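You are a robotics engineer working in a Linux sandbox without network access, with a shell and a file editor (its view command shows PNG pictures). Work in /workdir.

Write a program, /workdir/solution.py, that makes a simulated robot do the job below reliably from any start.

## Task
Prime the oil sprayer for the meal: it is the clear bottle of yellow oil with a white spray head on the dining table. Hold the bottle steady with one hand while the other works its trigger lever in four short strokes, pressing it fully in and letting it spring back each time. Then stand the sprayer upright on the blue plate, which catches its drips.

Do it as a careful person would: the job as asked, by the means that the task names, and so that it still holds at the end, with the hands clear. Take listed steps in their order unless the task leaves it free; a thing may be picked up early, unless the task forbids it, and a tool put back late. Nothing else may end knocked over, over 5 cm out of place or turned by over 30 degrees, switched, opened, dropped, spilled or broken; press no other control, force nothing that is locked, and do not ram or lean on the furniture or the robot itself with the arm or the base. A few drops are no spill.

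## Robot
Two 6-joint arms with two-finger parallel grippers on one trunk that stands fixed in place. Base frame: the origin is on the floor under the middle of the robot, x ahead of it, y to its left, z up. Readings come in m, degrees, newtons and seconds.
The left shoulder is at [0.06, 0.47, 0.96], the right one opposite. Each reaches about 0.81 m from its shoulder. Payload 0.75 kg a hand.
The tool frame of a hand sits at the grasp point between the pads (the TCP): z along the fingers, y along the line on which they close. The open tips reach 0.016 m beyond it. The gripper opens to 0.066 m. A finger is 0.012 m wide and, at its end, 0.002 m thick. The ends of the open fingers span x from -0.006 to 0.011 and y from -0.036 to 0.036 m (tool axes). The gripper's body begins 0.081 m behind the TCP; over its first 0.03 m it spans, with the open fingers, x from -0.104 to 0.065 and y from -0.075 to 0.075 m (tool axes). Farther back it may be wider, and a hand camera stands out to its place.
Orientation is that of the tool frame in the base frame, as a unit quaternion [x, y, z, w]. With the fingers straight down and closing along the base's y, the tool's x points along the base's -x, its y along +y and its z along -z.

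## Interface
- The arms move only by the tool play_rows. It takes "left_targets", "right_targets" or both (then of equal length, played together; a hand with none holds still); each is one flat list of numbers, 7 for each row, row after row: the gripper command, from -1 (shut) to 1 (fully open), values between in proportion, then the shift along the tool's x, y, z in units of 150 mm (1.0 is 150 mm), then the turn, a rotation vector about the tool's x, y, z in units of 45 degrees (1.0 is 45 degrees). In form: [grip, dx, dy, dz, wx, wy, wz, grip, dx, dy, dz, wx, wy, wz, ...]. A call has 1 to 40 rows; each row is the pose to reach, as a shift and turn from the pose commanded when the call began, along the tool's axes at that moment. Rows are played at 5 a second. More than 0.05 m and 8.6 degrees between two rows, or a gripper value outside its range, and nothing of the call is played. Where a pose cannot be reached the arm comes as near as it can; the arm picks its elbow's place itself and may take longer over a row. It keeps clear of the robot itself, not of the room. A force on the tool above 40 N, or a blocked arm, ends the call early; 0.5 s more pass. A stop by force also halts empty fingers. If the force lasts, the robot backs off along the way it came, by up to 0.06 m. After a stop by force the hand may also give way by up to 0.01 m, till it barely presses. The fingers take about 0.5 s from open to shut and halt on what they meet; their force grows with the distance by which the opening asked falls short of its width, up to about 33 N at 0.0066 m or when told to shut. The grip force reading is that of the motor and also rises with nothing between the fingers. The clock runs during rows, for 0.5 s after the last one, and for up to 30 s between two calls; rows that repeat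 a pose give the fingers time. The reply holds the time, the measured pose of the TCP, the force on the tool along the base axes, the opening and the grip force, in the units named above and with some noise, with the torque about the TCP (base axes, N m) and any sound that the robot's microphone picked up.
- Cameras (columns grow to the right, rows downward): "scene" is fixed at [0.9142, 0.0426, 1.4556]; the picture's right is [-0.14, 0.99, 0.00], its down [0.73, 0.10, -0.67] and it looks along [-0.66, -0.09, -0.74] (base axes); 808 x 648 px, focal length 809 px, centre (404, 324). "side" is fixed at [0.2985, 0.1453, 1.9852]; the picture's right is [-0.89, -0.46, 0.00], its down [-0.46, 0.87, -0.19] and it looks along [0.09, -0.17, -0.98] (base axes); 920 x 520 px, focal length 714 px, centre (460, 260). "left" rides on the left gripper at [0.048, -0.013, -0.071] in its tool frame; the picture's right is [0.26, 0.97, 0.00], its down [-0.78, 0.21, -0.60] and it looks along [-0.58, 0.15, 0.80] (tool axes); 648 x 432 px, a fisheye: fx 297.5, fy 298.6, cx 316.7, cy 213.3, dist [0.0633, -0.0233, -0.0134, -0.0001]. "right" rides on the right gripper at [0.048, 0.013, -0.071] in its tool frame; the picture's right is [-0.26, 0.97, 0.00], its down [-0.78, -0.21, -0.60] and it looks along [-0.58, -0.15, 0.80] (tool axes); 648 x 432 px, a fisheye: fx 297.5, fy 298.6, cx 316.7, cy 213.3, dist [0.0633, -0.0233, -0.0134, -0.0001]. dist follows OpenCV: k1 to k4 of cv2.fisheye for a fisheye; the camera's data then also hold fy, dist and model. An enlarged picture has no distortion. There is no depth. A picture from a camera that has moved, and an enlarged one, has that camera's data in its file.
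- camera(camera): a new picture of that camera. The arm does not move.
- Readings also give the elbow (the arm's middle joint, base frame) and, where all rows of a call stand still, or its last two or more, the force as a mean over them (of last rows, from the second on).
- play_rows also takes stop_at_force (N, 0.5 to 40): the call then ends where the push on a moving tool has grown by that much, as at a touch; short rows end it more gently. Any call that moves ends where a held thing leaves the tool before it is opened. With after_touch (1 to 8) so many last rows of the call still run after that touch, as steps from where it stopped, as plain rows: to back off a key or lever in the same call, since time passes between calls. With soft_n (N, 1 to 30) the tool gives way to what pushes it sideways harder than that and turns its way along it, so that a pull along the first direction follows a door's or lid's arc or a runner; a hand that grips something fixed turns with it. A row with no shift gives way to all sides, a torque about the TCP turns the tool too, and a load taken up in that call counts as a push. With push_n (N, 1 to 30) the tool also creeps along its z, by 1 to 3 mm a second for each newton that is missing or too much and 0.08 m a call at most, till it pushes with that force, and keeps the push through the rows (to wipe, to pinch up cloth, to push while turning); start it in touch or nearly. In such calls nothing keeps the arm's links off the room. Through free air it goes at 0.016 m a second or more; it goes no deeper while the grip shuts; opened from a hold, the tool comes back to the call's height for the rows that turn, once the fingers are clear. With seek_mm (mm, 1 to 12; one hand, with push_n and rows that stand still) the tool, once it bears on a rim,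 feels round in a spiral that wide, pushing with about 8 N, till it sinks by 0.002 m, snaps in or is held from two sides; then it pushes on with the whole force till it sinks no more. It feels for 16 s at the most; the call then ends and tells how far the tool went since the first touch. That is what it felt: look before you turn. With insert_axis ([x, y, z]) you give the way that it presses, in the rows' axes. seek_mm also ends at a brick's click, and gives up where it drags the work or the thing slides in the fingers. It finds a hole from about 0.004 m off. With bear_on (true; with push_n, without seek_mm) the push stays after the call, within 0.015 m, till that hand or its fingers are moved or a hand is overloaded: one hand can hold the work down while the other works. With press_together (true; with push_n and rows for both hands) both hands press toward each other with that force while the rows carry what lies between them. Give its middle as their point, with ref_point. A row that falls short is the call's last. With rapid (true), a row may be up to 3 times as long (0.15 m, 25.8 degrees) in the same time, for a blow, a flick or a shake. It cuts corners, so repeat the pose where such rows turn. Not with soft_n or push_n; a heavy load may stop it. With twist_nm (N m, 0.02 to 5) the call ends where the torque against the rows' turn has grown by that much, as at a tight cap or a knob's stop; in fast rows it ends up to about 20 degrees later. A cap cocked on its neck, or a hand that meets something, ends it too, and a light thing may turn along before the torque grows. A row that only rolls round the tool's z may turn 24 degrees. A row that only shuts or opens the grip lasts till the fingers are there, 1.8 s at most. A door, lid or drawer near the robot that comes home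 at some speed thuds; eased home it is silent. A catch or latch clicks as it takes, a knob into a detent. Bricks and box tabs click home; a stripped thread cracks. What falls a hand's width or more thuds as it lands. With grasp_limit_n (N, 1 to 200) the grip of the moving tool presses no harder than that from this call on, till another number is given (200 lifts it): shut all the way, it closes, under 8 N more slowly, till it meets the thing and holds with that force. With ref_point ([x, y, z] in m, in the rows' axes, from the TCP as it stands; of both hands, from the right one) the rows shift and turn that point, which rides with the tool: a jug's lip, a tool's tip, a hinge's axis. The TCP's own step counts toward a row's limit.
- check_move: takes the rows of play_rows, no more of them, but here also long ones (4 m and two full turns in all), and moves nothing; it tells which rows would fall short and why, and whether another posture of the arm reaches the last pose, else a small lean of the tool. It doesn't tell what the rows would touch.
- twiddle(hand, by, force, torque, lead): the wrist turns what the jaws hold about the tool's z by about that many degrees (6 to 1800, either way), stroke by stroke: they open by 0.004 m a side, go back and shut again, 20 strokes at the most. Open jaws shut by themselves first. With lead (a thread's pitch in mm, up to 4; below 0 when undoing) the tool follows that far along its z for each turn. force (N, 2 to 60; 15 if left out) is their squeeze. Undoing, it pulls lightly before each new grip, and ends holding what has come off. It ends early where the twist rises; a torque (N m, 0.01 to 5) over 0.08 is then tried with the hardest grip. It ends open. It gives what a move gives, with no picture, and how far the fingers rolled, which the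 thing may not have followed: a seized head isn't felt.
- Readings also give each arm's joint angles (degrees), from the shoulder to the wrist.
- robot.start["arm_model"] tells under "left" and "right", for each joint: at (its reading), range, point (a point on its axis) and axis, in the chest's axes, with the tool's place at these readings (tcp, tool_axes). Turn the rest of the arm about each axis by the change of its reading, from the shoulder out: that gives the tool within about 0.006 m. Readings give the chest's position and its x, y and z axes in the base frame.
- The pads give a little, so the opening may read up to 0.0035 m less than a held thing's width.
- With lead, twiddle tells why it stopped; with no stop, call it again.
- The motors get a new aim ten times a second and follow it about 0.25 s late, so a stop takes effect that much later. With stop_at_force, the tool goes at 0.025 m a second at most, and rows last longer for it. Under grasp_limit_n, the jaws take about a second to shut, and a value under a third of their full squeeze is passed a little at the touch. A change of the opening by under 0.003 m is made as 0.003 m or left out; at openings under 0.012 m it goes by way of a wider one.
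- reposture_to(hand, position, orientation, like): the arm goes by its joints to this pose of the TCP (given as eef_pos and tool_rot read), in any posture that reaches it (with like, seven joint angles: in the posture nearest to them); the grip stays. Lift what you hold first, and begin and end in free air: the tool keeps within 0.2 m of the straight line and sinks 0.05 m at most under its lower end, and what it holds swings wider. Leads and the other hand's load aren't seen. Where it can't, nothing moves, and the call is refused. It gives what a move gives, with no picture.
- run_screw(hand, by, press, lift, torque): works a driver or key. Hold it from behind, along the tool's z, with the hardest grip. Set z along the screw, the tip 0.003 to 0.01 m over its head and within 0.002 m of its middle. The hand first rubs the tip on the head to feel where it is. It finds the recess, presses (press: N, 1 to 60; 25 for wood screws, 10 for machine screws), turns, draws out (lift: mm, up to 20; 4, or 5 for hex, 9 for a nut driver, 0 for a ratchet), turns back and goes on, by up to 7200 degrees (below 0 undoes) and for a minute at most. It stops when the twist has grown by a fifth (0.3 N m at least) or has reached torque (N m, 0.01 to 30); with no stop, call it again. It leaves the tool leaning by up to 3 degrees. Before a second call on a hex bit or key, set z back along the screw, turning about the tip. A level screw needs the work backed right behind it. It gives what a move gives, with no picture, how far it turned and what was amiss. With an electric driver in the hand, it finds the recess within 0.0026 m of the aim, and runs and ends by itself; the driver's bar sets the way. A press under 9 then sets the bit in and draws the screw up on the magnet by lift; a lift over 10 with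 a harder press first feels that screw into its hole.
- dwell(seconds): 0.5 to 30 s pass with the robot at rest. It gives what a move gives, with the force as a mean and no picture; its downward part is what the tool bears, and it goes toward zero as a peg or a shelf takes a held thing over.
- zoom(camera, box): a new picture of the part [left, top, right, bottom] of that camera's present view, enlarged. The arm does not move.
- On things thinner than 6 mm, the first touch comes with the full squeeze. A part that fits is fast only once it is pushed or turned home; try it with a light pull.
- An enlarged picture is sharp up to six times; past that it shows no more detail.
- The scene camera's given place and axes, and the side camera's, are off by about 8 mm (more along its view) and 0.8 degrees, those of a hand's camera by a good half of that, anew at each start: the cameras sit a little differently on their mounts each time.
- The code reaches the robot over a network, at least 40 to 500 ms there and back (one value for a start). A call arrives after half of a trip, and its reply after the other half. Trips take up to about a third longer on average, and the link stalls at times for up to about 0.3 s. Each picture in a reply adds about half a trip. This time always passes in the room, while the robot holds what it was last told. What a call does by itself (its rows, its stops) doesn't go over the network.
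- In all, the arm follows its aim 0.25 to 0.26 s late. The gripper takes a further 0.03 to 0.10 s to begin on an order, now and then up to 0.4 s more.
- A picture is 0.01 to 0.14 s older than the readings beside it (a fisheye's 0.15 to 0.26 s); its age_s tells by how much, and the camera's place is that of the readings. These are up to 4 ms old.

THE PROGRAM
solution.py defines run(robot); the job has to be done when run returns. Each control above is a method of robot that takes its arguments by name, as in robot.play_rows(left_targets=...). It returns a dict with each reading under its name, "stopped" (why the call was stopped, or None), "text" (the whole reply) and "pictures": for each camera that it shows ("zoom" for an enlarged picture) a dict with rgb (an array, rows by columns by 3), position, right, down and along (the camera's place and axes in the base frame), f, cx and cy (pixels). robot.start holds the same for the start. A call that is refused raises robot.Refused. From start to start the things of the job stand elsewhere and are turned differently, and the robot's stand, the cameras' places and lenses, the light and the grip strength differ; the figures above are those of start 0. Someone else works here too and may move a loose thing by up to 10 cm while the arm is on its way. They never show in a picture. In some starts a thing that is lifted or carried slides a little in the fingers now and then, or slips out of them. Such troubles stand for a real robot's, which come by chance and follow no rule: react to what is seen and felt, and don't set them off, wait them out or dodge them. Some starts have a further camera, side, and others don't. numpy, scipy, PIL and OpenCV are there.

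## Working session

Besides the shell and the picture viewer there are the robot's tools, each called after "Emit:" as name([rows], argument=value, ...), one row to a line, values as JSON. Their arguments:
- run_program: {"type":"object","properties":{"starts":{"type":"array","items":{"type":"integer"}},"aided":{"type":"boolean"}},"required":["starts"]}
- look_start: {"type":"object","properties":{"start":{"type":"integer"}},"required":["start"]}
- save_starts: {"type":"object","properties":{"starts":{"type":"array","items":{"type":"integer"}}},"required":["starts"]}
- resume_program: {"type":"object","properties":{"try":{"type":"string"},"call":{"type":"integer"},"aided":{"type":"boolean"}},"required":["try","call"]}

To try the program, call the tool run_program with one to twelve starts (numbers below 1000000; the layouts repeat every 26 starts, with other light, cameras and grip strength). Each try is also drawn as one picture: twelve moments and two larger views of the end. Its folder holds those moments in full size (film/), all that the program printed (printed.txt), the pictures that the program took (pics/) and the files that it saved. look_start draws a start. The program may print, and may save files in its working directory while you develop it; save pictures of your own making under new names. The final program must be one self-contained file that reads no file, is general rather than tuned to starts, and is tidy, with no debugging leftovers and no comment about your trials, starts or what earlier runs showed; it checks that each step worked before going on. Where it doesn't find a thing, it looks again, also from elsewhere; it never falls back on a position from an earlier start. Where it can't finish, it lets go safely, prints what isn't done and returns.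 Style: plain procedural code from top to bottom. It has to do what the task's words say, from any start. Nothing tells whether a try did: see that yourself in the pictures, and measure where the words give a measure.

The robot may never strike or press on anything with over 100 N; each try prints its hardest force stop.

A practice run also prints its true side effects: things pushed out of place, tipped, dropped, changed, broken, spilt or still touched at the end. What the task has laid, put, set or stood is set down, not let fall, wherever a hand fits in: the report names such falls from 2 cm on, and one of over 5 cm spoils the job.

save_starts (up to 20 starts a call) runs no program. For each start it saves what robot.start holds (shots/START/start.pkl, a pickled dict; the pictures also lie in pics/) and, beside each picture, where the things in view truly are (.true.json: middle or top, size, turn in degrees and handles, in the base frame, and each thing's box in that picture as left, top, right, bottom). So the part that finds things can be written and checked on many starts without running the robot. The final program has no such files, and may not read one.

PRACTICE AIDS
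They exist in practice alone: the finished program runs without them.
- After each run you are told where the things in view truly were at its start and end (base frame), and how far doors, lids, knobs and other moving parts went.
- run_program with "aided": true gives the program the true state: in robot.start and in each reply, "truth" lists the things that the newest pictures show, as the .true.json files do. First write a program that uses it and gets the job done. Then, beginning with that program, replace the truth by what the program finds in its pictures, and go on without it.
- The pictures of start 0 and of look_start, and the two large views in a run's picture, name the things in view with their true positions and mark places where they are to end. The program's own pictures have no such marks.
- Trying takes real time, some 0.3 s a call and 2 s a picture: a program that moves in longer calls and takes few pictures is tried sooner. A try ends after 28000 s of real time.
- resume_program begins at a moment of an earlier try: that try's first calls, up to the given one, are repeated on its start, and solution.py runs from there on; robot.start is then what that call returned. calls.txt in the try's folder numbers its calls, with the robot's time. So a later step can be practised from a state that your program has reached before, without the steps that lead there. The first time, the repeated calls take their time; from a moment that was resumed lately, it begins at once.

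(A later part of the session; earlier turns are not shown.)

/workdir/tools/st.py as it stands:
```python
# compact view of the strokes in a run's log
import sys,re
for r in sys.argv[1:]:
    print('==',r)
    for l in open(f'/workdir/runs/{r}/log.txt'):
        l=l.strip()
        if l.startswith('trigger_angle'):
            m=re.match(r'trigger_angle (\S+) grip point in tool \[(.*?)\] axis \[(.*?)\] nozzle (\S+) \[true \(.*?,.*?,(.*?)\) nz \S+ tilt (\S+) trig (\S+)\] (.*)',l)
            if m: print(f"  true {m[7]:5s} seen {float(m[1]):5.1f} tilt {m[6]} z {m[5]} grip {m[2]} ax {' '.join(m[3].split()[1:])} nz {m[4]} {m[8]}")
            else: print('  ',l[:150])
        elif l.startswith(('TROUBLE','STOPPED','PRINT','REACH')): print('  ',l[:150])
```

Emit:
run_program(starts=[0,1,2,3,4,5,6,8,9,10,12,13], aided=true)

```text
start 0: the program ran to its end; ended at 311 s after 189 calls; force stops 3, the hardest at 40 N; side effects: none; picture: runs/035_start0/film.png
truly, at the start (base frame, m): oil sprayer middle [0.487, -0.123, 0.87], turned -35.0 degrees; oil sprayer trigger middle [0.456, -0.101, 0.943], turned to -0.0 degrees (shut 0.0, open 20.0); side plate middle [0.51, 0.07, 0.761], turned 90.0 degrees
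truly, at the end (base frame, m): oil sprayer middle [0.507, 0.075, 0.875], turned -43.0 degrees; oil sprayer trigger middle [0.479, 0.101, 0.948], turned to -0.0 degrees (shut 0.0, open 20.0); side plate middle [0.51, 0.07, 0.761], turned 90.0 degrees; mug middle [0.624, -0.367, 0.798], turned -110.0 degrees
truly, parts that move: oil sprayer trigger turns from 0 (shut) to 20 (open) degrees: -0 at the start, -0 to 20 on the way, -0 at the end
Starting again: the trigger does not go fully in
The sprayer is primed and stands on the blue plate.

start 1: the program ran to its end; ended at 736 s after 423 calls; force stops 1, the hardest at 40 N; side effects: none; picture: runs/035_start1/film.png
truly, at the start (base frame, m): oil sprayer middle [0.343, -0.22, 0.87], turned 175.0 degrees; oil sprayer trigger middle [0.38, -0.224, 0.943], turned to -0.0 degrees (shut 0.0, open 20.0); side plate middle [0.544, 0.019, 0.761], turned 130.0 degrees; mug middle [0.323, -0.418, 0.798], turned -155.0 degrees
truly, at the end (base frame, m): oil sprayer middle [0.551, 0.017, 0.875], turned 17.0 degrees; oil sprayer trigger middle [0.515, 0.006, 0.948], turned to -0.0 degrees (shut 0.0, open 20.0); side plate middle [0.544, 0.019, 0.761], turned 131.0 degrees; mug middle [0.323, -0.418, 0.798], turned -155.0 degrees
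truly, parts that move: oil sprayer trigger turns from 0 (shut) to 20 (open) degrees: -0 at the start, -0 to 20 on the way, -0 at the end
Starting again: the trigger does not go fully in
Starting again: the trigger does not go fully in
Starting again: the trigger does not go fully in
The sprayer is primed and stands on the blue plate.

start 2: the program ran to its end; ended at 165 s after 94 calls; force stops 0; side effects: none; picture: runs/035_start2/film.png
truly, at the start (base frame, m): oil sprayer middle [0.59, -0.208, 0.87], turned 71.0 degrees; oil sprayer trigger middle [0.578, -0.243, 0.943], turned to -0.0 degrees (shut 0.0, open 20.0); side plate middle [0.509, 0.045, 0.761], turned -89.0 degrees; mug middle [0.624, -0.367, 0.798], turned -110.0 degrees
truly, at the end (base frame, m): oil sprayer middle [0.532, 0.038, 0.875], turned 155.0 degrees; oil sprayer trigger middle [0.566, 0.023, 0.948], turned to -0.0 degrees (shut 0.0, open 20.0); side plate middle [0.509, 0.045, 0.761], turned -89.0 degrees
truly, parts that move: oil sprayer trigger turns from 0 (shut) to 20 (open) degrees: -0 at the start, -0 to 20 on the way, -0 at the end
The sprayer is primed and stands on the blue plate.

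start 3: the program ran to its end; ended at 208 s after 101 calls; force stops 0; side effects: none; picture: runs/035_start3/film.png
truly, at the start (base frame, m): oil sprayer middle [0.635, -0.182, 0.87], turned -91.0 degrees; oil sprayer trigger middle [0.636, -0.145, 0.943], turned to -0.0 degrees (shut 0.0, open 20.0); side plate middle [0.494, 0.074, 0.761], turned -5.0 degrees; mug middle [0.624, -0.317, 0.798], turned -110.0 degrees
truly, at the end (base frame, m): oil sprayer middle [0.491, 0.073, 0.875], turned -20.0 degrees; oil sprayer trigger middle [0.455, 0.086, 0.948], turned to -0.0 degrees (shut 0.0, open 20.0); side plate middle [0.494, 0.074, 0.761], turned -5.0 degrees
truly, parts that move: oil sprayer trigger turns from 0 (shut) to 20 (open) degrees: -0 at the start, -0 to 20 on the way, -0 at the end
The sprayer is primed and stands on the blue plate.

start 4: the program ran to its end; ended at 226 s after 142 calls; force stops 0; side effects: none; picture: runs/035_start4/film.png
truly, at the start (base frame, m): oil sprayer middle [0.536, -0.122, 0.87], turned -62.0 degrees; oil sprayer trigger middle [0.519, -0.089, 0.943], turned to -0.0 degrees (shut 0.0, open 20.0); side plate middle [0.51, 0.07, 0.761], turned 90.0 degrees
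truly, at the end (base frame, m): oil sprayer middle [0.491, 0.064, 0.875], turned -39.0 degrees; oil sprayer trigger middle [0.462, 0.088, 0.948], turned to -0.0 degrees (shut 0.0, open 20.0); side plate middle [0.51, 0.07, 0.761], turned 90.0 degrees
truly, parts that move: oil sprayer trigger turns from 0 (shut) to 20 (open) degrees: -0 at the start, -0 to 20 on the way, -0 at the end
Starting again: a move of the right hand was stopped: stopped in row 7 (right hand): the held thing left the tool; the commanded pose is now the measured one
The sprayer is primed and stands on the blue plate.

start 5: the program ran to its end; ended at 329 s after 173 calls; force stops 0; side effects: none; picture: runs/035_start5/film.png
truly, at the start (base frame, m): oil sprayer middle [0.627, -0.172, 0.87], turned 152.0 degrees; oil sprayer trigger middle [0.66, -0.19, 0.943], turned to -0.0 degrees (shut 0.0, open 20.0); side plate middle [0.51, 0.12, 0.761], turned 90.0 degrees; mug middle [0.624, -0.317, 0.798], turned -110.0 degrees
truly, at the end (base frame, m): oil sprayer middle [0.506, 0.116, 0.875], turned -9.0 degrees; oil sprayer trigger middle [0.469, 0.122, 0.948], turned to -0.0 degrees (shut 0.0, open 20.0); side plate middle [0.51, 0.12, 0.761], turned 90.0 degrees
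truly, parts that move: oil sprayer trigger turns from 0 (shut) to 20 (open) degrees: -0 at the start, -0 to 20 on the way, -0 at the end
Starting again: the bottle has slid in the fingers
The sprayer is primed and stands on the blue plate.

start 6: the program ran to its end; ended at 156 s after 94 calls; force stops 0; side effects: none; picture: runs/035_start6/film.png
truly, at the start (base frame, m): oil sprayer middle [0.559, -0.042, 0.87], turned -9.0 degrees; oil sprayer trigger middle [0.522, -0.037, 0.943], turned to -0.0 degrees (shut 0.0, open 20.0); side plate middle [0.51, 0.12, 0.761], turned 90.0 degrees; mug middle [0.624, -0.317, 0.798], turned -110.0 degrees
truly, at the end (base frame, m): oil sprayer middle [0.506, 0.128, 0.875], turned -28.0 degrees; oil sprayer trigger middle [0.473, 0.146, 0.948], turned to -0.0 degrees (shut 0.0, open 20.0); side plate middle [0.51, 0.12, 0.761], turned 90.0 degrees
truly, parts that move: oil sprayer trigger turns from 0 (shut) to 20 (open) degrees: -0 at the start, -0 to 20 on the way, -0 at the end
The sprayer is primed and stands on the blue plate.

start 8: the program ran to its end; ended at 329 s after 178 calls; force stops 0; side effects: none; picture: runs/035_start8/film.png
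truly, at the start (base frame, m): oil sprayer middle [0.604, -0.129, 0.87], turned -47.0 degrees; oil sprayer trigger middle [0.579, -0.102, 0.943], turned to -0.0 degrees (shut 0.0, open 20.0); side plate middle [0.51, 0.12, 0.761], turned 90.0 degrees; mug middle [0.624, -0.317, 0.798], turned -110.0 degrees
truly, at the end (base frame, m): oil sprayer middle [0.51, 0.117, 0.875], turned -39.0 degrees; oil sprayer trigger middle [0.481, 0.14, 0.948], turned to -0.0 degrees (shut 0.0, open 20.0); side plate middle [0.51, 0.12, 0.761], turned 90.0 degrees
truly, parts that move: oil sprayer trigger turns from 0 (shut) to 20 (open) degrees: -0 at the start, -0 to 20 on the way, -0 at the end
Starting again: the bottle has slid in the fingers
The sprayer is primed and stands on the blue plate.

start 9: the program ran to its end; ended at 833 s after 413 calls; force stops 0; side effects: oil sprayer tipped; oil sprayer was not pressed home; picture: runs/035_start9/film.png
truly, at the start (base frame, m): oil sprayer middle [0.461, -0.06, 0.87], turned 112.0 degrees; oil sprayer trigger middle [0.475, -0.095, 0.943], turned to -0.0 degrees (shut 0.0, open 20.0); side plate middle [0.47, 0.115, 0.761], turned 3.0 degrees
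truly, at the end (base frame, m): oil sprayer middle [0.608, -0.036, 0.778], turned 132.0 degrees; oil sprayer trigger middle [0.684, -0.011, 0.759], turned to -0.0 degrees (shut 0.0, open 20.0); side plate middle [0.471, 0.113, 0.761], turned 4.0 degrees; mug middle [0.624, -0.267, 0.798], turned -110.0 degrees
truly, parts that move: oil sprayer trigger turns from 0 (shut) to 20 (open) degrees: -0 at the start, -0 to 0.9 on the way, -0 at the end
Starting again: a move of the right hand was stopped: stopped in row 8 (right hand): the held thing left the tool; the commanded pose is now the measured one
Starting again: a move of the left hand was stopped: stopped in row 6 (left hand): the held thing left the tool; the commanded pose is now the measured one
Starting again: the bottle is not seen between the fingers
Starting again: a move of the left hand was stopped: stopped in row 6 (left hand): the held thing left the tool; the commanded pose is now the measured one
Starting again: the bottle is not seen between the fingers
Starting again: the sprayer is not where it was
Starting again: the sprayer is not where it was
Starting again: the sprayer is not where it was
Starting again: the sprayer is not where it was
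Starting again: the sprayer is not where it was
Starting again: the sprayer is not where it was
Not done: 4 of the 4 strokes are missing.
Not done: the sprayer is not seen standing on the blue plate.

start 10: the program ran to its end; ended at 501 s after 288 calls; force stops 0; side effects: none; picture: runs/035_start10/film.png
truly, at the start (base frame, m): oil sprayer middle [0.545, -0.191, 0.87], turned -142.0 degrees; oil sprayer trigger middle [0.575, -0.167, 0.943], turned to -0.0 degrees (shut 0.0, open 20.0); side plate middle [0.483, -0.018, 0.761], turned -91.0 degrees; mug middle [0.624, -0.367, 0.798], turned -110.0 degrees
truly, at the end (base frame, m): oil sprayer middle [0.487, -0.02, 0.875], turned 3.0 degrees; oil sprayer trigger middle [0.449, -0.022, 0.948], turned to -0.0 degrees (shut 0.0, open 20.0); side plate middle [0.483, -0.018, 0.761], turned -91.0 degrees; mug middle [0.624, -0.367, 0.798], turned -110.0 degrees
truly, parts that move: oil sprayer trigger turns from 0 (shut) to 20 (open) degrees: -0 at the start, -0 to 20 on the way, -0 at the end
Starting again: the bottle has slid in the fingers
Starting again: the bottle has slid in the fingers
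Starting again: the bottle has slid in the fingers
Starting again: a move of the right hand was stopped: stopped in row 6 (right hand): the held thing left the tool; the commanded pose is now the measured one
Starting again: a move of the right hand was stopped: stopped in row 7 (right hand): the held thing left the tool; the commanded pose is now the measured one
The sprayer is primed and stands on the blue plate.

start 12: the program ran to its end; ended at 364 s after 170 calls; force stops 0; side effects: none; picture: runs/035_start12/film.png
truly, at the start (base frame, m): oil sprayer middle [0.594, -0.167, 0.87], turned -135.0 degrees; oil sprayer trigger middle [0.62, -0.14, 0.943], turned to -0.0 degrees (shut 0.0, open 20.0); side plate middle [0.51, 0.07, 0.761], turned 90.0 degrees; mug middle [0.624, -0.367, 0.798], turned -110.0 degrees
truly, at the end (base frame, m): oil sprayer middle [0.511, 0.037, 0.875], turned -13.0 degrees; oil sprayer trigger middle [0.475, 0.045, 0.948], turned to -0.0 degrees (shut 0.0, open 20.0); side plate middle [0.51, 0.07, 0.761], turned 90.0 degrees
truly, parts that move: oil sprayer trigger turns from 0 (shut) to 20 (open) degrees: -0 at the start, -0 to 20 on the way, -0 at the end
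Starting again: the bottle has slid in the fingers
Starting again: the bottle has slid in the fingers
Starting again: the bottle has slid in the fingers
The sprayer is primed and stands on the blue plate.

start 13: the program ran to its end; ended at 839 s after 421 calls; force stops 2, the hardest at 40 N; side effects: none; picture: runs/035_start13/film.png
truly, at the start (base frame, m): oil sprayer middle [0.514, -0.031, 0.87], turned 62.0 degrees; oil sprayer trigger middle [0.497, -0.064, 0.943], turned to -0.0 degrees (shut 0.0, open 20.0); side plate middle [0.49, 0.236, 0.761], turned -7.0 degrees; mug middle [0.624, -0.167, 0.798], turned -110.0 degrees
truly, at the end (base frame, m): oil sprayer middle [0.485, 0.24, 0.875], turned 14.0 degrees; oil sprayer trigger middle [0.448, 0.231, 0.948], turned to -0.0 degrees (shut 0.0, open 20.0); side plate middle [0.487, 0.232, 0.761], turned -2.0 degrees
truly, parts that move: oil sprayer trigger turns from 0 (shut) to 20 (open) degrees: -0 at the start, -0 to 20 on the way, -0 at the end
Starting again: the right arm was stopped on its way: stopped (right hand): the force on the tool passed its limit at 40 N (the readings are from after the stop); the commanded pose is now the measured one
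Starting again: the right arm was stopped on its way: stopped (right hand): the force on the tool passed its limit at 40 N (the readings are from after the stop); the commanded pose is now the measured one
The sprayer is primed and stands on the blue plate.
```

```bash
cd /workdir; python3 tools/st.py 035_start0 035_start1 | cut -c1-190
```

```text
== 035_start0
  true -0.0  seen  -1.9 tilt 1 z 0.784 grip  0.8  0.1 -1.8 ax -0.3 -15.5 nz 83.0 [16] push 8.0 F [4.0, 3.0] o0.0568
  true 9.2   seen   7.4 tilt 1 z 0.785 grip  0.8  0.1 -1.8 ax -0.4 -15.6 nz 83.6 [17] push 8.0 F [31.0, 12.0] o0.0568
  true 10.8  seen   9.8 tilt 1 z 0.785 grip  0.9  0.1 -2.  ax -0.6 -16.4 nz 84.4 [18] push 11.0 F [7.0, 11.0] o0.0568
  true 13.8  seen  13.8 tilt 1 z 0.786 grip  0.9  0.  -2.1 ax -0.7 -16.4 nz 85.0 [19] push 14.4 F [17.0, 20.0] o0.0568
  true 18.2  seen  18.3 tilt 2 z 0.785 grip  0.7 -0.1 -2.3 ax -1.3 -16.4 nz 84.5 [20] push 17.1 F [13.0, 23.0] o0.0568
  true 19.7  seen  20.0 tilt 2 z 0.785 grip  0.5 -0.2 -2.6 ax -1.9 -16.3 nz 85.2 [21] push 19.1 F [17.0, 16.0] o0.0568
   STOPPED play_rows stopped in row 4 (left hand): the force on the tool passed its limit at 40 N (the readings are from after the stop); the commanded p
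  true 2.2   seen   1.0 tilt 4 z 0.783 grip  0.2 -0.3 -2.9 ax -2.8 -16.9 nz 85.8 [22] push 21.1 F [4.0, 6.0] o0.057
  true -0.0  seen  -2.1 tilt 2 z 0.783 grip  0.1 -0.2 -2.7 ax -2.7 -17. nz 85.2 [23] push 19.1 F [18.0, 10.0] o0.057
  true 20.0  seen  20.4 tilt 3 z 0.783 grip  0.1 -0.3 -2.9 ax -3. -17. nz 86.0 [24] push 19.1 F [31.0, 29.0] o0.0571
  true -0.0  seen  -1.5 tilt 2 z 0.780 grip -0.1 -0.3 -3.1 ax -3.4 -17.7 nz 86.5 [25] push 19.1 F [3.0, 8.0] o0.057
   STOPPED play_rows stopped in row 4 (left hand): the force on the tool passed its limit at 40 N (the readings are from after the stop); the commanded p
  true 4.1   seen   3.7 tilt 4 z 0.780 grip  0.1 -0.4 -3.3 ax -3.4 -17.9 nz 87.2 [26] push 19.1 F [5.0, 5.0] o0.057
   PRINT Starting again: the trigger does not go fully in
   STOPPED play_rows stopped in row 11 (right hand): the force on the tool passed its limit at 40 N (the readings are from after the stop); the commanded
  true -0.0  seen   1.1 tilt 1 z 0.789 grip -0.9  0.1 -0.3 ax -0.1 -15.7 nz 83.6 [45] push 8.0 F [20.0, 6.0] o0.0576
  true 8.1   seen   7.2 tilt 1 z 0.791 grip -1.  -0.  -0.4 ax -0.1 -15.8 nz 83.5 [46] push 8.0 F [9.0, 18.0] o0.0576
  true 9.0   seen   7.9 tilt 1 z 0.791 grip -1.  -0.1 -0.5 ax -0.1 -16. nz 82.3 [47] push 11.1 F [26.0, 21.0] o0.0576
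  true 13.6  seen  13.2 tilt 1 z 0.791 grip -1.3 -0.2 -0.6 ax -0.8 -15.9 nz 83.3 [48] push 15.1 F [33.0, 25.0] o0.0576
  true 17.1  seen  16.9 tilt 3 z 0.792 grip -1.9 -0.5 -1.3 ax -2.5 -15.8 nz 84.4 [49] push 18.2 F [21.0, 16.0] o0.0576
  true 18.4  seen  18.5 tilt 3 z 0.792 grip -2.  -0.5 -1.4 ax -2.8 -15.8 nz 83.9 [50] push 20.2 F [38.0, 26.0] o0.0576
  true 19.9  seen  20.1 tilt 4 z 0.792 grip -2.4 -0.6 -1.6 ax -3.7 -15.7 nz 84.6 [51] push 22.2 F [28.0, 30.0] o0.0578
  true 20.0  seen  20.2 tilt 5 z 0.792 grip -2.8 -0.8 -1.9 ax -4.6 -15.7 nz 84.4 [52] push 24.2 F [18.0, 22.0] o0.0581
  true -0.0  seen   1.5 tilt 4 z 0.789 grip -2.9 -0.7 -1.9 ax -4.8 -15.7 nz 86.4 [53] push 22.2 F [12.0, 6.0] o0.0581
  true 20.0  seen  20.3 tilt 4 z 0.793 grip -2.9 -0.7 -2.  ax -4.8 -15.4 nz 85.1 [54] push 22.2 F [32.0, 26.0] o0.0581
  true -0.0  seen   1.4 tilt 4 z 0.791 grip -2.9 -0.7 -2.2 ax -4.9 -16.6 nz 87.3 [55] push 22.2 F [20.0, 11.0] o0.0581
   PRINT The sprayer is primed and stands on the blue plate.
== 035_start1
  true -0.0  seen   1.5 tilt 2 z 0.797 grip 3.  0.  1.2 ax 0.1 -15.5 nz 82.4 [40] push 8.0 F [5.0, 4.0] o0.0584
  true -0.0  seen   1.3 tilt 3 z 0.796 grip 3.1 0.1 1.1 ax 0.1 -15.3 nz 82.2 [41] push 8.0 F [9.0, 12.0] o0.0584
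  true -0.0  seen   1.2 tilt 3 z 0.796 grip 2.9 0.  1.3 ax 0.2 -15.4 nz 81.9 [42] push 12.5 F [24.0, 11.0] o0.0584
   PRINT Starting again: the trigger does not go fully in
  true -0.0  seen   0.5 tilt 2 z 0.792 grip  1.5 -0.3  2.3 ax -0.2 -16.9 nz -96.7 [64] push 8.0 F [5.0, 5.0] o0.0584
  true 4.9   seen   5.6 tilt 3 z 0.792 grip  1.4 -0.2  2.2 ax -0.1 -16.9 nz -98.6 [65] push 8.0 F [22.0, 11.0] o0.0586
  true 6.8   seen   7.0 tilt 4 z 0.792 grip  1.1 -0.2  2.  ax 0.6 -16.9 nz -98.7 [66] push 11.5 F [24.0, 21.0] o0.0584
  true 9.0   seen   9.3 tilt 6 z 0.791 grip 0.2 0.3 1.5 ax 2.8 -16.8 nz -99.7 [67] push 15.9 F [22.0, 34.0] o0.0588
  true 12.3  seen  12.7 tilt 8 z 0.790 grip -1.1  0.8  0.8 ax 5.7 -16.5 nz -100.6 [68] push 20.4 F [31.0, 34.0] o0.0596
  true 14.7  seen  14.7 tilt 11 z 0.790 grip -2.5  1.4  0.3 ax 8.4 -15.7 nz -101.7 [69] push 24.9 F [25.0, 25.0] o0.0607
  true 14.8  seen  14.9 tilt 11 z 0.790 grip -2.7  1.4  0.2 ax 8.8 -15.6 nz -102.0 [70] push 26.0 F [33.0, 22.0] o0.0607
   PRINT Starting again: the trigger does not go fully in
  true -0.0  seen   0.5 tilt 0 z 0.796 grip -1.9 -0.1  0.7 ax -0.1 -15.8 nz -98.0 [93] push 8.0 F [4.0, 4.0] o0.0584
  true 5.6   seen   5.6 tilt 1 z 0.796 grip -2.  -0.2  0.7 ax -0.1 -15.9 nz -98.6 [94] push 8.0 F [7.0, 12.0] o0.0584
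  true 7.7   seen   8.3 tilt 2 z 0.797 grip -2.1 -0.   0.7 ax 0.2 -15.9 nz -100.1 [95] push 11.5 F [11.0, 11.0] o0.0586
  true 10.1  seen  10.3 tilt 3 z 0.796 grip -2.7  0.3  0.3 ax 1.7 -15.9 nz -100.2 [96] push 15.5 F [25.0, 28.0] o0.0586
  true 14.5  seen  14.9 tilt 6 z 0.795 grip -3.9  1.  -0.2 ax 4.1 -15.9 nz -100.8 [97] push 20.0 F [20.0, 29.0] o0.059
  true 16.9  seen  17.3 tilt 8 z 0.795 grip -4.7  1.4 -0.7 ax 5.9 -15.6 nz -101.8 [98] push 23.0 F [20.0, 19.0] o0.0596
  true 17.6  seen  17.9 tilt 8 z 0.795 grip -5.   1.5 -0.9 ax 6.8 -15.5 nz -101.5 [99] push 25.0 F [23.0, 30.0] o0.0596
  true 18.9  seen  19.3 tilt 9 z 0.795 grip -5.2  1.6 -1.  ax 7.3 -15.4 nz -102.2 [100] push 26.0 F [28.0, 25.0] o0.0598
  true -0.0  seen   0.6 tilt 7 z 0.794 grip -5.3  1.6 -1.  ax 7.4 -15.2 nz -102.5 [101] push 25.0 F [9.0, 9.0] o0.0601
   STOPPED play_rows stopped in row 4 (right hand): the force on the tool passed its limit at 40 N (the readings are from after the stop); the commanded 
  true -0.0  seen   0.2 tilt 12 z 0.792 grip -6.7  2.4 -1.  ax 9.7 -15.5 nz -103.8 [102] push 25.0 F [6.0, 3.0] o0.0611
   PRINT Starting again: the trigger does not go fully in
  true -0.0  seen  -3.3 tilt 2 z 0.802 grip -1.7 -0.1 -0.4 ax -0.3 -15.8 nz -89.1 [145] push 8.0 F [3.0, 8.0] o0.0573
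  true 6.5   seen   8.0 tilt 1 z 0.802 grip -1.7 -0.1 -0.4 ax -0.3 -15.9 nz -91.0 [146] push 8.0 F [18.0, 4.0] o0.0573
  true 7.1   seen   6.3 tilt 1 z 0.802 grip -2.2  0.1 -0.6 ax 0.8 -15.4 nz -89.2 [147] push 10.9 F [13.0, 15.0] o0.0573
  true 10.5  seen   9.8 tilt 2 z 0.802 grip -2.5  0.3 -0.8 ax 1.6 -15.2 nz -89.6 [148] push 15.3 F [23.0, 13.0] o0.0573
  true 15.1  seen  14.9 tilt 3 z 0.801 grip -3.1  0.5 -0.9 ax 2.8 -14.2 nz -89.8 [149] push 19.8 F [18.0, 34.0] o0.0578
  true 19.3  seen  19.8 tilt 5 z 0.801 grip -3.4  0.6 -1.  ax 3.8 -13.2 nz -89.6 [150] push 22.9 F [21.0, 20.0] o0.058
  true 19.6  seen  19.7 tilt 6 z 0.801 grip -4.   0.8 -1.2 ax 4.9 -12.8 nz -89.8 [151] push 24.9 F [23.0, 31.0] o0.0584
  true -0.0  seen  -1.3 tilt 5 z 0.797 grip -4.1  0.7 -1.2 ax 4.9 -13.2 nz -90.0 [152] push 22.9 F [6.0, 11.0] o0.0584
  true 20.0  seen  20.0 tilt 7 z 0.801 grip -4.5  1.1 -1.3 ax 6. -12.5 nz -88.4 [153] push 22.9 F [27.0, 23.0] o0.059
  true -0.0  seen   0.4 tilt 5 z 0.800 grip -4.7  0.9 -1.5 ax 6.2 -13.9 nz -92.3 [154] push 22.9 F [9.0, 6.0] o0.0588
  true 20.0  seen  20.2 tilt 7 z 0.803 grip -5.   1.3 -1.5 ax 7.1 -12.9 nz -90.3 [155] push 22.9 F [28.0, 31.0] o0.0592
  true -0.0  seen   0.4 tilt 6 z 0.801 grip -5.   1.  -1.8 ax 7.2 -13.8 nz -92.5 [156] push 22.9 F [10.0, 10.0] o0.0594
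   PRINT The sprayer is primed and stands on the blue plate.
```

```bash
cd /workdir; grep -n "PRINT\|tilt [1-9][0-9]\|^plan" runs/035_start9/log.txt | cut -c1-200 | head -40
```

```text
9:plan_grasp namespace(hand='right', grasp=(70), foot=array([ 0.45476364, -0.05461696,  0.75      ]), direction=(15), final=False, cost=(4.513805748536263))
48:PRINT Starting again: a move of the right hand was stopped: stopped in row 8 (right hand): the held thing left the tool; the commanded pose is now the measured one
67:plan_grasp namespace(hand='right', grasp=(85), foot=array([ 0.45476364, -0.05461696,  0.75      ]), direction=(30), final=False, cost=(4.532729542747435))
137:plan_grasp namespace(hand='left', grasp=(-40), foot=array([0.466, 0.11 , 0.75 ]), direction=(-77.5), final=True, cost=(1.962271677997896))
174:PRINT Starting again: a move of the left hand was stopped: stopped in row 6 (left hand): the held thing left the tool; the commanded pose is now the measured one
193:plan_grasp namespace(hand='left', grasp=(-35), foot=array([0.466, 0.11 , 0.75 ]), direction=(-77.5), final=True, cost=(2.998558162918119))
220:PRINT Starting again: the bottle is not seen between the fingers
239:plan_grasp namespace(hand='left', grasp=(-40), foot=array([0.466, 0.11 , 0.75 ]), direction=(-77.5), final=True, cost=(3.3655009005091507))
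275:PRINT Starting again: a move of the left hand was stopped: stopped in row 6 (left hand): the held thing left the tool; the commanded pose is now the measured one
294:plan_grasp namespace(hand='right', grasp=(-5), foot=array([ 0.45476364, -0.05461696,  0.75      ]), direction=(-5), final=False, cost=(4.247815142358814))
321:  drive r [ 0.466 -0.067  0.904] F[ 0  2 -3] o0.0481 err [1.7 1.5 8. ] [ 0.4 -0.3  0.2] t415.2 [true (0.461,-0.054,0.747) nz -98 tilt 16 trig -0.0]
322:  drive r [ 0.466 -0.068  0.904] F[ 0 -2  0] o0.0481 err [1.3 0.6 8. ] [ 0.7 -0.9 -0.1] t417.4 [true (0.460,-0.055,0.747) nz -98 tilt 16 trig -0.0]
323:  drive r [ 0.465 -0.068  0.904] F[-2 -3  2] o0.048 err [1.2 0.6 7.9] [ 0.5 -0.6  0. ] t419.6 [true (0.460,-0.055,0.747) nz -98 tilt 16 trig -0.0]
324:  drive r [ 0.465 -0.068  0.903] F[-3 -7  6] o0.0479 err [1.  0.8 7.7] [ 0.2 -0.4 -0.1] t421.8 [true (0.460,-0.054,0.747) nz -99 tilt 16 trig -0.0]
325:  drive r [ 0.465 -0.067  0.904] F[-2 -5  8] o0.0479 err [1.2 1.3 7.8] [-0.  -0.7  0.2] t424.0 [true (0.460,-0.054,0.747) nz -98 tilt 16 trig -0.0]
328:PRINT Starting again: the bottle is not seen between the fingers
333:  drive r [ 0.468 -0.067  0.903] F[ 1 -2 13] o0.0479 err [2.5 0.6 9.5] [-0.4 -0.6  0.5] t429.7 [true (0.461,-0.054,0.746) nz -97 tilt 17 trig -0.0]
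334:  drive r [ 0.47  -0.068  0.903] F[-1 -4 18] o0.0479 err [ 4.5 -0.9 19.4] [ 0.3 -1.3 -0.1] t432.8 [true (0.463,-0.055,0.746) nz -97 tilt 17 trig -0.0]
336:  set_grip r [ 0.47  -0.068  0.903] F[-3 -7  0] o0.0659 [true (0.465,-0.048,0.746) nz -97 tilt 20 trig -0.0]
338:  drive r [ 0.381 -0.061  0.9  ] F[-1 -4 -3] o0.0658 err [ 0.1 -0.3 -2.9] [0.  0.4 0. ] t439.8 [true (0.605,-0.033,0.735) nz -48 tilt 90 trig -0.0]
383:<survey foot [ 0.538 -0.069  0.75 ] nz -144 plate [0.47  0.142 0.75 ] obst 61 [true (0.605,-0.033,0.735) nz -48 tilt 90 trig -0.0]
384:plan_grasp namespace(hand='right', grasp=(0), foot=array([ 0.47 , -0.033,  0.75 ]), direction=(0), final=False, cost=(4.1612930195217315))
390:  drive r [ 0.445 -0.126  0.846] F[-4 -6  2] o0.0658 err [-0.  -2.  -1.9] [-0.4  0.  -0.4] t498.9 [true (0.605,-0.033,0.735) nz -48 tilt 90 trig -0.0]
392:PRINT Starting again: the sprayer is not where it was
394:  drive r [ 0.355 -0.128  0.845] F[ 0  2 -2] o0.0658 err [-0.  -1.2 -1.9] [0.  0.1 0.3] t503.7 [true (0.605,-0.033,0.735) nz -48 tilt 90 trig -0.0]
439:<survey foot [ 0.538 -0.069  0.75 ] nz -144 plate [0.472 0.142 0.75 ] obst 62 [true (0.605,-0.033,0.735) nz -48 tilt 90 trig -0.0]
440:plan_grasp namespace(hand='right', grasp=(15), foot=array([ 0.472, -0.033,  0.75 ]), direction=(15), final=False, cost=(4.1527219063390675))
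446:PRINT Starting again: the sprayer is not where it was
448:  drive r [ 0.315 -0.129  0.883] F[ 0 -1 -5] o0.0658 err [ 0.4 -2.1 -1.7] [-0.3  0.3 -0.2] t566.7 [true (0.605,-0.033,0.735) nz -48 tilt 90 trig -0.0]
494:<survey foot [ 0.541 -0.058  0.75 ] nz 4 plate [0.474 0.152 0.75 ] obst 53 [true (0.605,-0.033,0.735) nz -48 tilt 90 trig -0.0]
495:plan_grasp namespace(hand='right', grasp=(30), foot=array([ 0.45882576, -0.01230077,  0.75      ]), direction=(30), final=False, cost=(4.240634056986119))
501:PRINT Starting again: the sprayer is not where it was
503:  drive r [ 0.343 -0.171  0.886] F[ 2  3 -1] o0.0658 err [-0.1  0.4  0.5] [0.2 0.1 0.3] t627.8 [true (0.605,-0.033,0.735) nz -48 tilt 90 trig -0.0]
524:<survey foot [ 0.537 -0.069  0.75 ] nz 16 plate [0.49  0.182 0.75 ] obst 50 [true (0.605,-0.033,0.735) nz -48 tilt 90 trig -0.0]
525:plan_grasp namespace(hand='right', grasp=(65), foot=array([ 0.45732095, -0.04061419,  0.75      ]), direction=(65), final=False, cost=(4.481842424805341))
531:  drive r [ 0.5   -0.187  0.843] F[ 4  1 -3] o0.0658 err [-1.1 -0.2 -1.9] [-0.1  0.1 -0.1] t665.9 [true (0.605,-0.033,0.735) nz -48 tilt 90 trig -0.0]
533:PRINT Starting again: the sprayer is not where it was
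535:  drive r [ 0.461 -0.269  0.84 ] F[-1  1 -1] o0.0658 err [-1.   0.1 -3.2] [-0.2  0.4  0.2] t670.6 [true (0.605,-0.033,0.735) nz -48 tilt 90 trig -0.0]
558:<survey foot [ 0.538 -0.07   0.75 ] nz -144 plate [0.464 0.138 0.75 ] obst 47 [true (0.605,-0.033,0.735) nz -48 tilt 90 trig -0.0]
559:plan_grasp namespace(hand='right', grasp=(50), foot=array([ 0.489, -0.037,  0.75 ]), direction=(50), final=False, cost=(4.179208145356611))
```

```bash
cd /workdir; sed -n '36,66p;160,192p;212,238p;262,340p' runs/035_start9/log.txt | grep -v "^left_\|^right_\|^chest" | cut -c1-190
```

```text
>draw_in #24
>carry #24 [ 0.455 -0.055  0.75 ] 15
  STOPPED play_rows stopped in row 8 (right hand): the held thing left the tool; the commanded pose is now the measured one | t: 55.6
  drive r [ 0.47  -0.064  0.91 ] F[0 0 1] o0.0418 err [-0.1  0.1  5.9] [ 0.5 -0.3  0.3] t55.6 [true (0.459,-0.060,0.750) nz -76 tilt 1 trig 0.9]
PRINT Starting again: a move of the right hand was stopped: stopped in row 8 (right hand): the held thing left the tool; the commanded pose is now the measured one
>straighten #25
  fit [12] foot [ 0.4618 -0.07    0.7741] lean [2.5 2.4] nz -67.0 q [0.1, 0.41, 0.55]
  fit [12] foot [ 0.4677 -0.0636  0.7889] lean [2.  2.1] nz -67.0 q [0.13, 0.3, 0.52]
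>set_down #26
  drive r [ 0.474 -0.063  0.91 ] F[5 2 7] o0.0418 err [3.8 0.8 9.7] [ 1.2  0.1 -0.6] t59.8 [true (0.462,-0.058,0.750) nz -77 tilt 1 trig 0.8]
  drive r [ 0.472 -0.063  0.91 ] F[-6 -7 10] o0.0418 err [ 1.7  0.8 19.7] [ 1.6 -1.   0.2] t62.9 [true (0.461,-0.058,0.750) nz -76 tilt 1 trig 0.7]
  travel r [ 0.472 -0.063  0.91 ] F[-1 -3 -1] o0.0418 err [ 0.4 -0.1  0.1] q[32.3, 34.0, 0.0, 105.0, -54.2, -49.7, 35.1] t64.2
  set_grip r [ 0.472 -0.063  0.91 ] F[-1 -2 -3] o0.0658 [true (0.462,-0.060,0.750) nz -76 tilt 0 trig -0.0]
>withdraw #30 right
  drive r [ 0.445 -0.148  0.909] F[ 3  1 -5] o0.0658 err [ 1.4  0.1 -0.6] [-0.2 -0.3  0. ] t69.7 [true (0.462,-0.060,0.750) nz -76 tilt 0 trig -0.0]
  travel r [ 0.446 -0.148  1.153] F[ 0  1 -8] o0.0658 err [ 0.7 -0.8  2.1] q[22.8, 4.1, 0.0, 112.3, -59.4, -58.8, 30.5] t71.4
>survey #32
  travel r [ 0.3   -0.283  1.188] F[ 3  2 -8] o0.0658 err [-1.2 -2.2  6.1] q[39.8, -18.7, 0.0, 86.6, -3.0, 92.8, 10.2] t75.5
  search_sprayer [13] foot [ 0.4756 -0.0834  0.7706] lean [ 1.  -0.7] nz -0.0 q [0.73, 0.72, 1.68]
  search_sprayer [14] foot [ 0.4542 -0.0331  0.7478] lean [ -5.9 -10. ] nz -0.5 q [0.85, 0.71, 1.6]
  search_sprayer [15] None
  search_plate [0.466 0.11  0.75 ] 0.88 true [0.47, 0.115, 0.761]
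<survey foot [ 0.456 -0.065  0.75 ] nz -76 plate [0.466 0.11  0.75 ] obst 68 [true (0.462,-0.060,0.750) nz -76 tilt 0 trig -0.0]
  hold grip point in tool [ 0.4 -0.8 -0.4] axis [-55.5  -0.7 -14.3] nozzle -90.4 z0.750 [true (0.471,-0.057,0.750) nz -128 tilt 0 trig -0.0]
<grasp grip point in tool [ 0.4 -0.8 -0.4] axis [-55.5  -0.7 -14.3] nozzle -90.4 shift [ 0.007  0.012 -0.008] [true (0.471,-0.057,0.750) nz -128 tilt 0 trig -0.0]
>draw_in #94
>carry #94 [0.466 0.11  0.75 ] -77.5
  STOPPED play_rows stopped in row 6 (left hand): the held thing left the tool; the commanded pose is now the measured one | t: 219.3
  drive l [ 0.48  -0.055  0.901] F[ 2 -1  1] o0.0428 err [ 1.9 -2.6  9.5] [-0.6 -0.8  0.3] t219.3 [true (0.473,-0.057,0.750) nz -128 tilt 0 trig -0.0]
PRINT Starting again: a move of the left hand was stopped: stopped in row 6 (left hand): the held thing left the tool; the commanded pose is now the measured one
>straighten #95
  fit [42] foot [ 0.4679 -0.0575  0.7689] lean [ 6.4 -2.8] nz -130.6 q [0.3, 0.27, 0.72]
  fit [42] foot [ 0.4695 -0.0596  0.7683] lean [ 6.  -2.2] nz -130.6 q [0.31, 0.27, 0.74]
>set_down #96
  drive l [ 0.482 -0.056  0.902] F[0 0 2] o0.0428 err [ 1.8 -0.9 10.3] [-0.6 -0.6 -0.1] t223.5 [true (0.474,-0.058,0.750) nz -128 tilt 1 trig -0.0]
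  drive l [ 0.483 -0.057  0.901] F[-5  6  7] o0.0428 err [ 2.8 -1.8 20. ] [-1.4 -1.6  0.3] t226.9 [true (0.475,-0.059,0.750) nz -128 tilt 1 trig -0.0]
  travel l [ 0.483 -0.057  0.901] F[-4  3  0] o0.0428 err [-0.1 -0.2  0. ] q[55.6, 44.0, 0.0, 84.2, 33.6, -27.9, -25.7] t228.1
  set_grip l [ 0.483 -0.057  0.901] F[ 1 -1 -1] o0.0658 [true (0.473,-0.057,0.750) nz -126 tilt 0 trig -0.0]
>withdraw #100 left
  drive l [0.414 0.    0.9  ] F[ 3 -6 -4] o0.0658 err [ 0.  -1.  -1.6] [0.2 0.1 0.1] t234.2 [true (0.474,-0.057,0.750) nz -126 tilt 0 trig -0.0]
  travel l [ 0.416 -0.     1.162] F[-1 -1 -9] o0.0658 err [ 0.3 -0.   0.9] q[58.9, 13.0, 0.0, 100.3, 29.1, -39.6, -17.3] t235.9
>survey #102
  travel l [0.298 0.283 1.188] F[ 1  0 -9] o0.0658 err [-2.7  1.6  6.6] q[40.0, -18.9, 0.0, 86.7, -2.9, 93.0, 9.8] t239.6
  search_sprayer [43] foot [ 0.4931 -0.0865  0.7766] lean [ 1.6 -1.1] nz 0.0 q [0.79, 0.73, 1.64]
  search_sprayer [44] foot [ 0.4667 -0.0255  0.746 ] lean [ -5.6 -10.3] nz -0.5 q [0.81, 0.65, 1.54]
  search_sprayer [45] None
  search_plate [0.466 0.11  0.75 ] 0.87 true [0.47, 0.115, 0.761]
<survey foot [ 0.468 -0.062  0.75 ] nz -124 plate [0.466 0.11  0.75 ] obst 64 [true (0.474,-0.057,0.750) nz -126 tilt 0 trig -0.0]
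  fit [51] foot [ 0.4754 -0.0516  0.7417] lean [ 2.  -1.1] nz -124.0 q [0.59, 0.45, 1.04]
  hold grip point in tool [-1.6 -0.7 -0.6] axis [-55.4   0.4 -14.7] nozzle -95.4 z0.750 [true (0.474,-0.057,0.750) nz -126 tilt 0 trig -0.0]
<grasp grip point in tool [-1.6 -0.7 -0.6] axis [-55.4   0.4 -14.7] nozzle -95.4 shift [ 0.007  0.011 -0.008] [true (0.474,-0.057,0.750) nz -126 tilt 0 trig -0.0]
>draw_in #120
>carry #120 [ 0.455 -0.055  0.75 ] -97.5
  drive l [ 0.481 -0.054  0.888] F[  8 -14  -3] o0.0561 err [ 1.4 -0.2 -1.5] [-0.1 -0.   0.3] t281.6 [true (0.472,-0.053,0.750) nz -125 tilt 1 trig -0.0]
  fit [52] foot [ 0.4827 -0.0498  0.7413] lean [-0.9 -1. ] nz -130.3 q [0.17, 0.5, 0.74]
  fit [52] foot [ 0.4598 -0.0374  0.766 ] lean [ 13.  -10.9] nz -130.4 q [0.15, 0.32, 0.61]
PRINT Starting again: the bottle is not seen between the fingers
>straighten #122
  fit [53] foot [ 0.4612 -0.0386  0.7661] lean [11.8 -9.9] nz -130.3 q [0.19, 0.32, 0.61]
  fit [53] foot [ 0.4561 -0.062   0.7596] lean [12.7 -2.6] nz -129.6 q [0.23, 0.14, 0.63]
>set_down #123
  drive l [ 0.482 -0.054  0.888] F[-2  2  0] o0.0561 err [ 1.2 -0.4  9.9] [-0.8 -0.3 -0.1] t287.8 [true (0.473,-0.054,0.750) nz -126 tilt 0 trig -0.0]
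  drive l [ 0.484 -0.056  0.888] F[ 6 -9  1] o0.0561 err [ 3.1 -2.5 19.9] [-1.4 -1.5 -0.1] t291.0 [true (0.474,-0.056,0.750) nz -126 tilt 1 trig -0.0]
  travel l [ 0.484 -0.056  0.888] F[-4  8  1] o0.0561 err [-0.2 -0.   0. ] q[57.4, 46.0, 0.0, 82.1, 47.2, -30.3, -36.5] t292.2
  set_grip l [ 0.484 -0.056  0.888] F[-2  4 -1] o0.066 [true (0.473,-0.056,0.750) nz -125 tilt 0 trig -0.0]
>withdraw #127 left
  drive l [ 0.411 -0.004  0.885] F[ 2 -4 -5] o0.066 err [ 1.2  0.9 -3.6] [ 0.1 -0.  -0.1] t298.8 [true (0.473,-0.056,0.750) nz -125 tilt 0 trig -0.0]
  travel l [ 0.413 -0.01   1.141] F[ 0  1 -8] o0.066 err [ 0.  -0.5  1. ] q[62.3, 15.6, 0.0, 98.1, 42.4, -41.1, -25.9] t300.4
>survey #129
  travel l [0.299 0.283 1.188] F[ 1  0 -9] o0.066 err [-2.1  1.7  6.8] q[40.0, -18.8, 0.0, 86.6, -3.0, 92.9, 9.9] t304.1
  search_sprayer [54] foot [ 0.485  -0.0781  0.7686] lean [ 0.9 -0.3] nz 0.0 q [0.71, 0.7, 1.63]
  search_sprayer [55] foot [ 0.4702 -0.0191  0.7343] lean [-5.  -9.9] nz -0.5 q [0.77, 0.68, 1.55]
  search_sprayer [56] None
  search_plate [0.466 0.11  0.75 ] 0.86 true [0.47, 0.115, 0.761]
<survey foot [ 0.468 -0.061  0.75 ] nz -128 plate [0.466 0.11  0.75 ] obst 68 [true (0.473,-0.056,0.750) nz -125 tilt 0 trig -0.0]
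<grasp grip point in tool [-2.4 -0.4  1.3] axis [-55.4  -0.  -14.7] nozzle -88.4 shift [ 0.007  0.013 -0.008] [true (0.473,-0.055,0.750) nz -125 tilt 0 trig -0.0]
>draw_in #149
>carry #149 [0.466 0.11  0.75 ] -77.5
  STOPPED play_rows stopped in row 6 (left hand): the held thing left the tool; the commanded pose is now the measured one | t: 349.8
  drive l [ 0.478 -0.051  0.896] F[-3  5  1] o0.0447 err [ 1.7 -1.6  6.3] [-0.8 -0.4 -0.3] t349.8 [true (0.474,-0.055,0.750) nz -123 tilt 0 trig -0.0]
PRINT Starting again: a move of the left hand was stopped: stopped in row 6 (left hand): the held thing left the tool; the commanded pose is now the measured one
>straighten #150
  fit [64] foot [ 0.4675 -0.0572  0.7653] lean [ 6.6 -2.1] nz -128.2 q [0.35, 0.26, 0.66]
  fit [64] foot [ 0.4683 -0.0584  0.7648] lean [ 6.  -1.3] nz -128.3 q [0.31, 0.24, 0.65]
>set_down #151
  drive l [ 0.479 -0.052  0.896] F[0 0 5] o0.0447 err [ 1.1 -0.7 10. ] [-0.7 -0.8 -0.2] t353.8 [true (0.474,-0.056,0.750) nz -123 tilt 1 trig -0.0]
  drive l [ 0.481 -0.054  0.896] F[-1  1  9] o0.0445 err [ 2.7 -2.5 20. ] [-1.3 -1.6  0.2] t357.1 [true (0.475,-0.058,0.750) nz -123 tilt 1 trig -0.0]
  travel l [ 0.481 -0.054  0.896] F[-4  4  1] o0.0445 err [-0.  -0.   0.1] q[55.7, 43.8, 0.0, 85.2, 33.7, -28.3, -26.1] t358.3
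  set_grip l [ 0.481 -0.054  0.896] F[ 2 -1 -2] o0.0656 [true (0.473,-0.056,0.750) nz -123 tilt 0 trig -0.0]
>withdraw #155 left
  drive l [0.412 0.003 0.895] F[-1  4 -3] o0.0656 err [ 0.7 -0.8 -1.3] [ 0.1 -0.  -0.2] t364.6 [true (0.473,-0.056,0.750) nz -123 tilt 0 trig -0.0]
  travel l [ 0.411 -0.     1.156] F[-1  0 -9] o0.0656 err [-1.9 -2.   1. ] q[59.4, 12.8, 0.0, 101.3, 29.6, -40.0, -18.0] t366.2
>survey #157
  travel l [0.298 0.283 1.188] F[ 0 -1 -8] o0.0656 err [-2.7  1.4  6.8] q[40.1, -18.8, 0.0, 86.6, -2.8, 92.9, 9.8] t370.0
  search_sprayer [65] foot [ 0.4856 -0.0785  0.7685] lean [ 0.9 -0.1] nz 0.0 q [0.71, 0.71, 1.64]
  search_sprayer [66] foot [ 0.4673 -0.0249  0.7453] lean [ -5.9 -10.2] nz -0.5 q [0.8, 0.66, 1.59]
  search_sprayer [67] None
  search_plate [0.466 0.11  0.75 ] 0.86 true [0.47, 0.115, 0.761]
<survey foot [ 0.468 -0.062  0.75 ] nz -124 plate [0.466 0.11  0.75 ] obst 68 [true (0.473,-0.056,0.750) nz -123 tilt 0 trig -0.0]
plan_grasp namespace(hand='right', grasp=(-5), foot=array([ 0.45476364, -0.05461696,  0.75      ]), direction=(-5), final=False, cost=(4.247815142358814))
>grasp #161 right -5
  travel r [ 0.338 -0.007  1.075] F[ -2 -14  -2] o0.066 err [0.5 1.8 2.5] q[77.4, 19.1, 0.0, 84.3, 110.0, -65.3, -55.9] t383.9
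  travel r [ 0.328 -0.048  0.882] F[0 1 5] o0.066 err [-0.6  2.   0.5] q[77.5, 34.0, 0.0, 95.9, 110.1, -65.7, -56.1] t385.4
  fit [68] foot [ 0.4764 -0.0701  0.7592] lean [0.2 0.7] nz 0.0 q [0.68, 0.69, 1.63]
  fit [68] foot [ 0.4842 -0.0773  0.7671] lean [ 0.8 -0. ] nz 0.0 q [0.71, 0.7, 1.64]
  fit [68] foot [ 0.4586 -0.0534  0.7405] lean [-1.4  2.8] nz 0.1 q [0.55, 0.53, 1.65]
  search_sprayer [68] foot [ 0.4842 -0.0773  0.7671] lean [ 0.8 -0. ] nz 0.0 q [0.71, 0.7, 1.64]
  has_moved False
  fit [69] foot [ 0.4731 -0.0802  0.738 ] lean [ 0.  -0.6] nz -124.1 q [0.61, 0.66, 1.5]
  drive r [ 0.394 -0.075  0.851] F[ 0 -3  0] o0.066 err [ 1.  -0.5 -0.9] [-0.1 -0.1  0.1] t392.7 [true (0.473,-0.056,0.750) nz -123 tilt 0 trig -0.0]
  fit [70] foot [ 0.4746 -0.0788  0.7451] lean [ 2.  -1.5] nz -124.1 q [0.66, 0.45, 1.46]
  drive r [ 0.447 -0.081  0.858] F[ 0 -3 -1] o0.066 err [ 1.  -1.9 -0.6] [-0.2  0.1 -0.3] t396.8 [true (0.473,-0.056,0.750) nz -123 tilt 0 trig -0.0]
  fit [71] foot [ 0.4743 -0.0743  0.7456] lean [ 1.9 -1.7] nz -124.1 q [0.75, 0.46, 1.27]
  drive r [ 0.447 -0.076  0.859] F[-2 -4  1] o0.066 err [ 1.8 -1.   0.4] [ 0.1  0.  -0.1] t400.2 [true (0.473,-0.056,0.750) nz -123 tilt 0 trig -0.0]
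  fit [72] foot [ 0.4735 -0.0739  0.7453] lean [ 2.  -1.8] nz -124.1 q [0.72, 0.43, 1.26]
  drive r [ 0.479 -0.079  0.858] F[ 0 -2  1] o0.066 err [ 1.6 -1.5  0.9] [-0.   0.1 -0.5] t404.1 [true (0.473,-0.056,0.750) nz -123 tilt 0 trig -0.0]
  fit [73] foot [ 0.4697 -0.0724  0.7455] lean [ 3.2 -1.6] nz -124.1 q [0.62, 0.45, 1.15]
  set_grip r [ 0.479 -0.079  0.858] F[2 2 0] o0.0573 [true (0.473,-0.059,0.750) nz -124 tilt 0 trig -0.0]
  fit [74] foot [ 0.4729 -0.0745  0.7461] lean [ 2.1 -2.2] nz -124.2 q [0.69, 0.43, 1.06]
  hold grip point in tool [ 0.9  0.  -1.7] axis [-55.4  -0.5 -14.6] nozzle -117.8 z0.751 [true (0.473,-0.059,0.750) nz -124 tilt 0 trig -0.0]
<grasp grip point in tool [ 0.9  0.  -1.7] axis [-55.4  -0.5 -14.6] nozzle -117.8 shift [ 0.001 -0.011 -0.005] [true (0.473,-0.059,0.750) nz -124 tilt 0 trig -0.0]
>draw_in #175
>carry #175 [ 0.455 -0.055  0.75 ] -5
  drive r [ 0.481 -0.08   0.892] F[-4 -5 -8] o0.0573 err [-0.  -2.  -3.8] [-0.1 -0.1 -0.1] t411.2 [true (0.475,-0.060,0.784) nz -124 tilt 1 trig -0.0]
  fit [75] foot [ 0.4728 -0.0765  0.7796] lean [ 3.2 -1.6] nz -123.8 q [0.67, 0.45, 1.08]
  hold grip point in tool [ 1.   0.  -1.7] axis [-55.4  -0.5 -14.6] nozzle -117.8 z0.784 [true (0.475,-0.060,0.784) nz -124 tilt 1 trig -0.0]
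  drive r [ 0.466 -0.067  0.904] F[ 0  2 -3] o0.0481 err [1.7 1.5 8. ] [ 0.4 -0.3  0.2] t415.2 [true (0.461,-0.054,0.747) nz -98 tilt 16 trig -0.0]
  drive r [ 0.466 -0.068  0.904] F[ 0 -2  0] o0.0481 err [1.3 0.6 8. ] [ 0.7 -0.9 -0.1] t417.4 [true (0.460,-0.055,0.747) nz -98 tilt 16 trig -0.0]
  drive r [ 0.465 -0.068  0.904] F[-2 -3  2] o0.048 err [1.2 0.6 7.9] [ 0.5 -0.6  0. ] t419.6 [true (0.460,-0.055,0.747) nz -98 tilt 16 trig -0.0]
  drive r [ 0.465 -0.068  0.903] F[-3 -7  6] o0.0479 err [1.  0.8 7.7] [ 0.2 -0.4 -0.1] t421.8 [true (0.460,-0.054,0.747) nz -99 tilt 16 trig -0.0]
  drive r [ 0.465 -0.067  0.904] F[-2 -5  8] o0.0479 err [1.2 1.3 7.8] [-0.  -0.7  0.2] t424.0 [true (0.460,-0.054,0.747) nz -98 tilt 16 trig -0.0]
  fit [76] foot [ 0.4125 -0.0761  0.7643] lean [20.   4.8] nz -120.9 q [0.3, 0.4, 0.72]
  fit [76] foot [ 0.4327 -0.0906  0.7553] lean [16.6  7.1] nz -121.1 q [0.44, 0.4, 0.7]
PRINT Starting again: the bottle is not seen between the fingers
>straighten #183
  fit [77] foot [ 0.4226 -0.0831  0.7601] lean [19.2  5.4] nz -121.3 q [0.4, 0.39, 0.57]
  fit [77] foot [ 0.4215 -0.0824  0.7606] lean [19.5  5.2] nz -121.4 q [0.42, 0.37, 0.58]
>set_down #184
  drive r [ 0.468 -0.067  0.903] F[ 1 -2 13] o0.0479 err [2.5 0.6 9.5] [-0.4 -0.6  0.5] t429.7 [true (0.461,-0.054,0.746) nz -97 tilt 17 trig -0.0]
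  drive r [ 0.47  -0.068  0.903] F[-1 -4 18] o0.0479 err [ 4.5 -0.9 19.4] [ 0.3 -1.3 -0.1] t432.8 [true (0.463,-0.055,0.746) nz -97 tilt 17 trig -0.0]
  travel r [ 0.47  -0.068  0.903] F[-4 -8  0] o0.0479 err [ 0.3 -0.2  0.2] q[62.3, 40.4, 0.0, 89.3, 88.1, -62.1, -52.0] t434.0
  set_grip r [ 0.47  -0.068  0.903] F[-3 -7  0] o0.0659 [true (0.465,-0.048,0.746) nz -97 tilt 20 trig -0.0]
>withdraw #188 right
  drive r [ 0.381 -0.061  0.9  ] F[-1 -4 -3] o0.0658 err [ 0.1 -0.3 -2.9] [0.  0.4 0. ] t439.8 [true (0.605,-0.033,0.735) nz -48 tilt 90 trig -0.0]
  travel r [ 0.387 -0.041  1.095] F[ 1  0 -8] o0.0658 err [ 0.3  1.3 -1.7] q[73.1, 20.2, 0.0, 87.8, 94.0, -70.0, -47.5] t441.3
>survey #190
```

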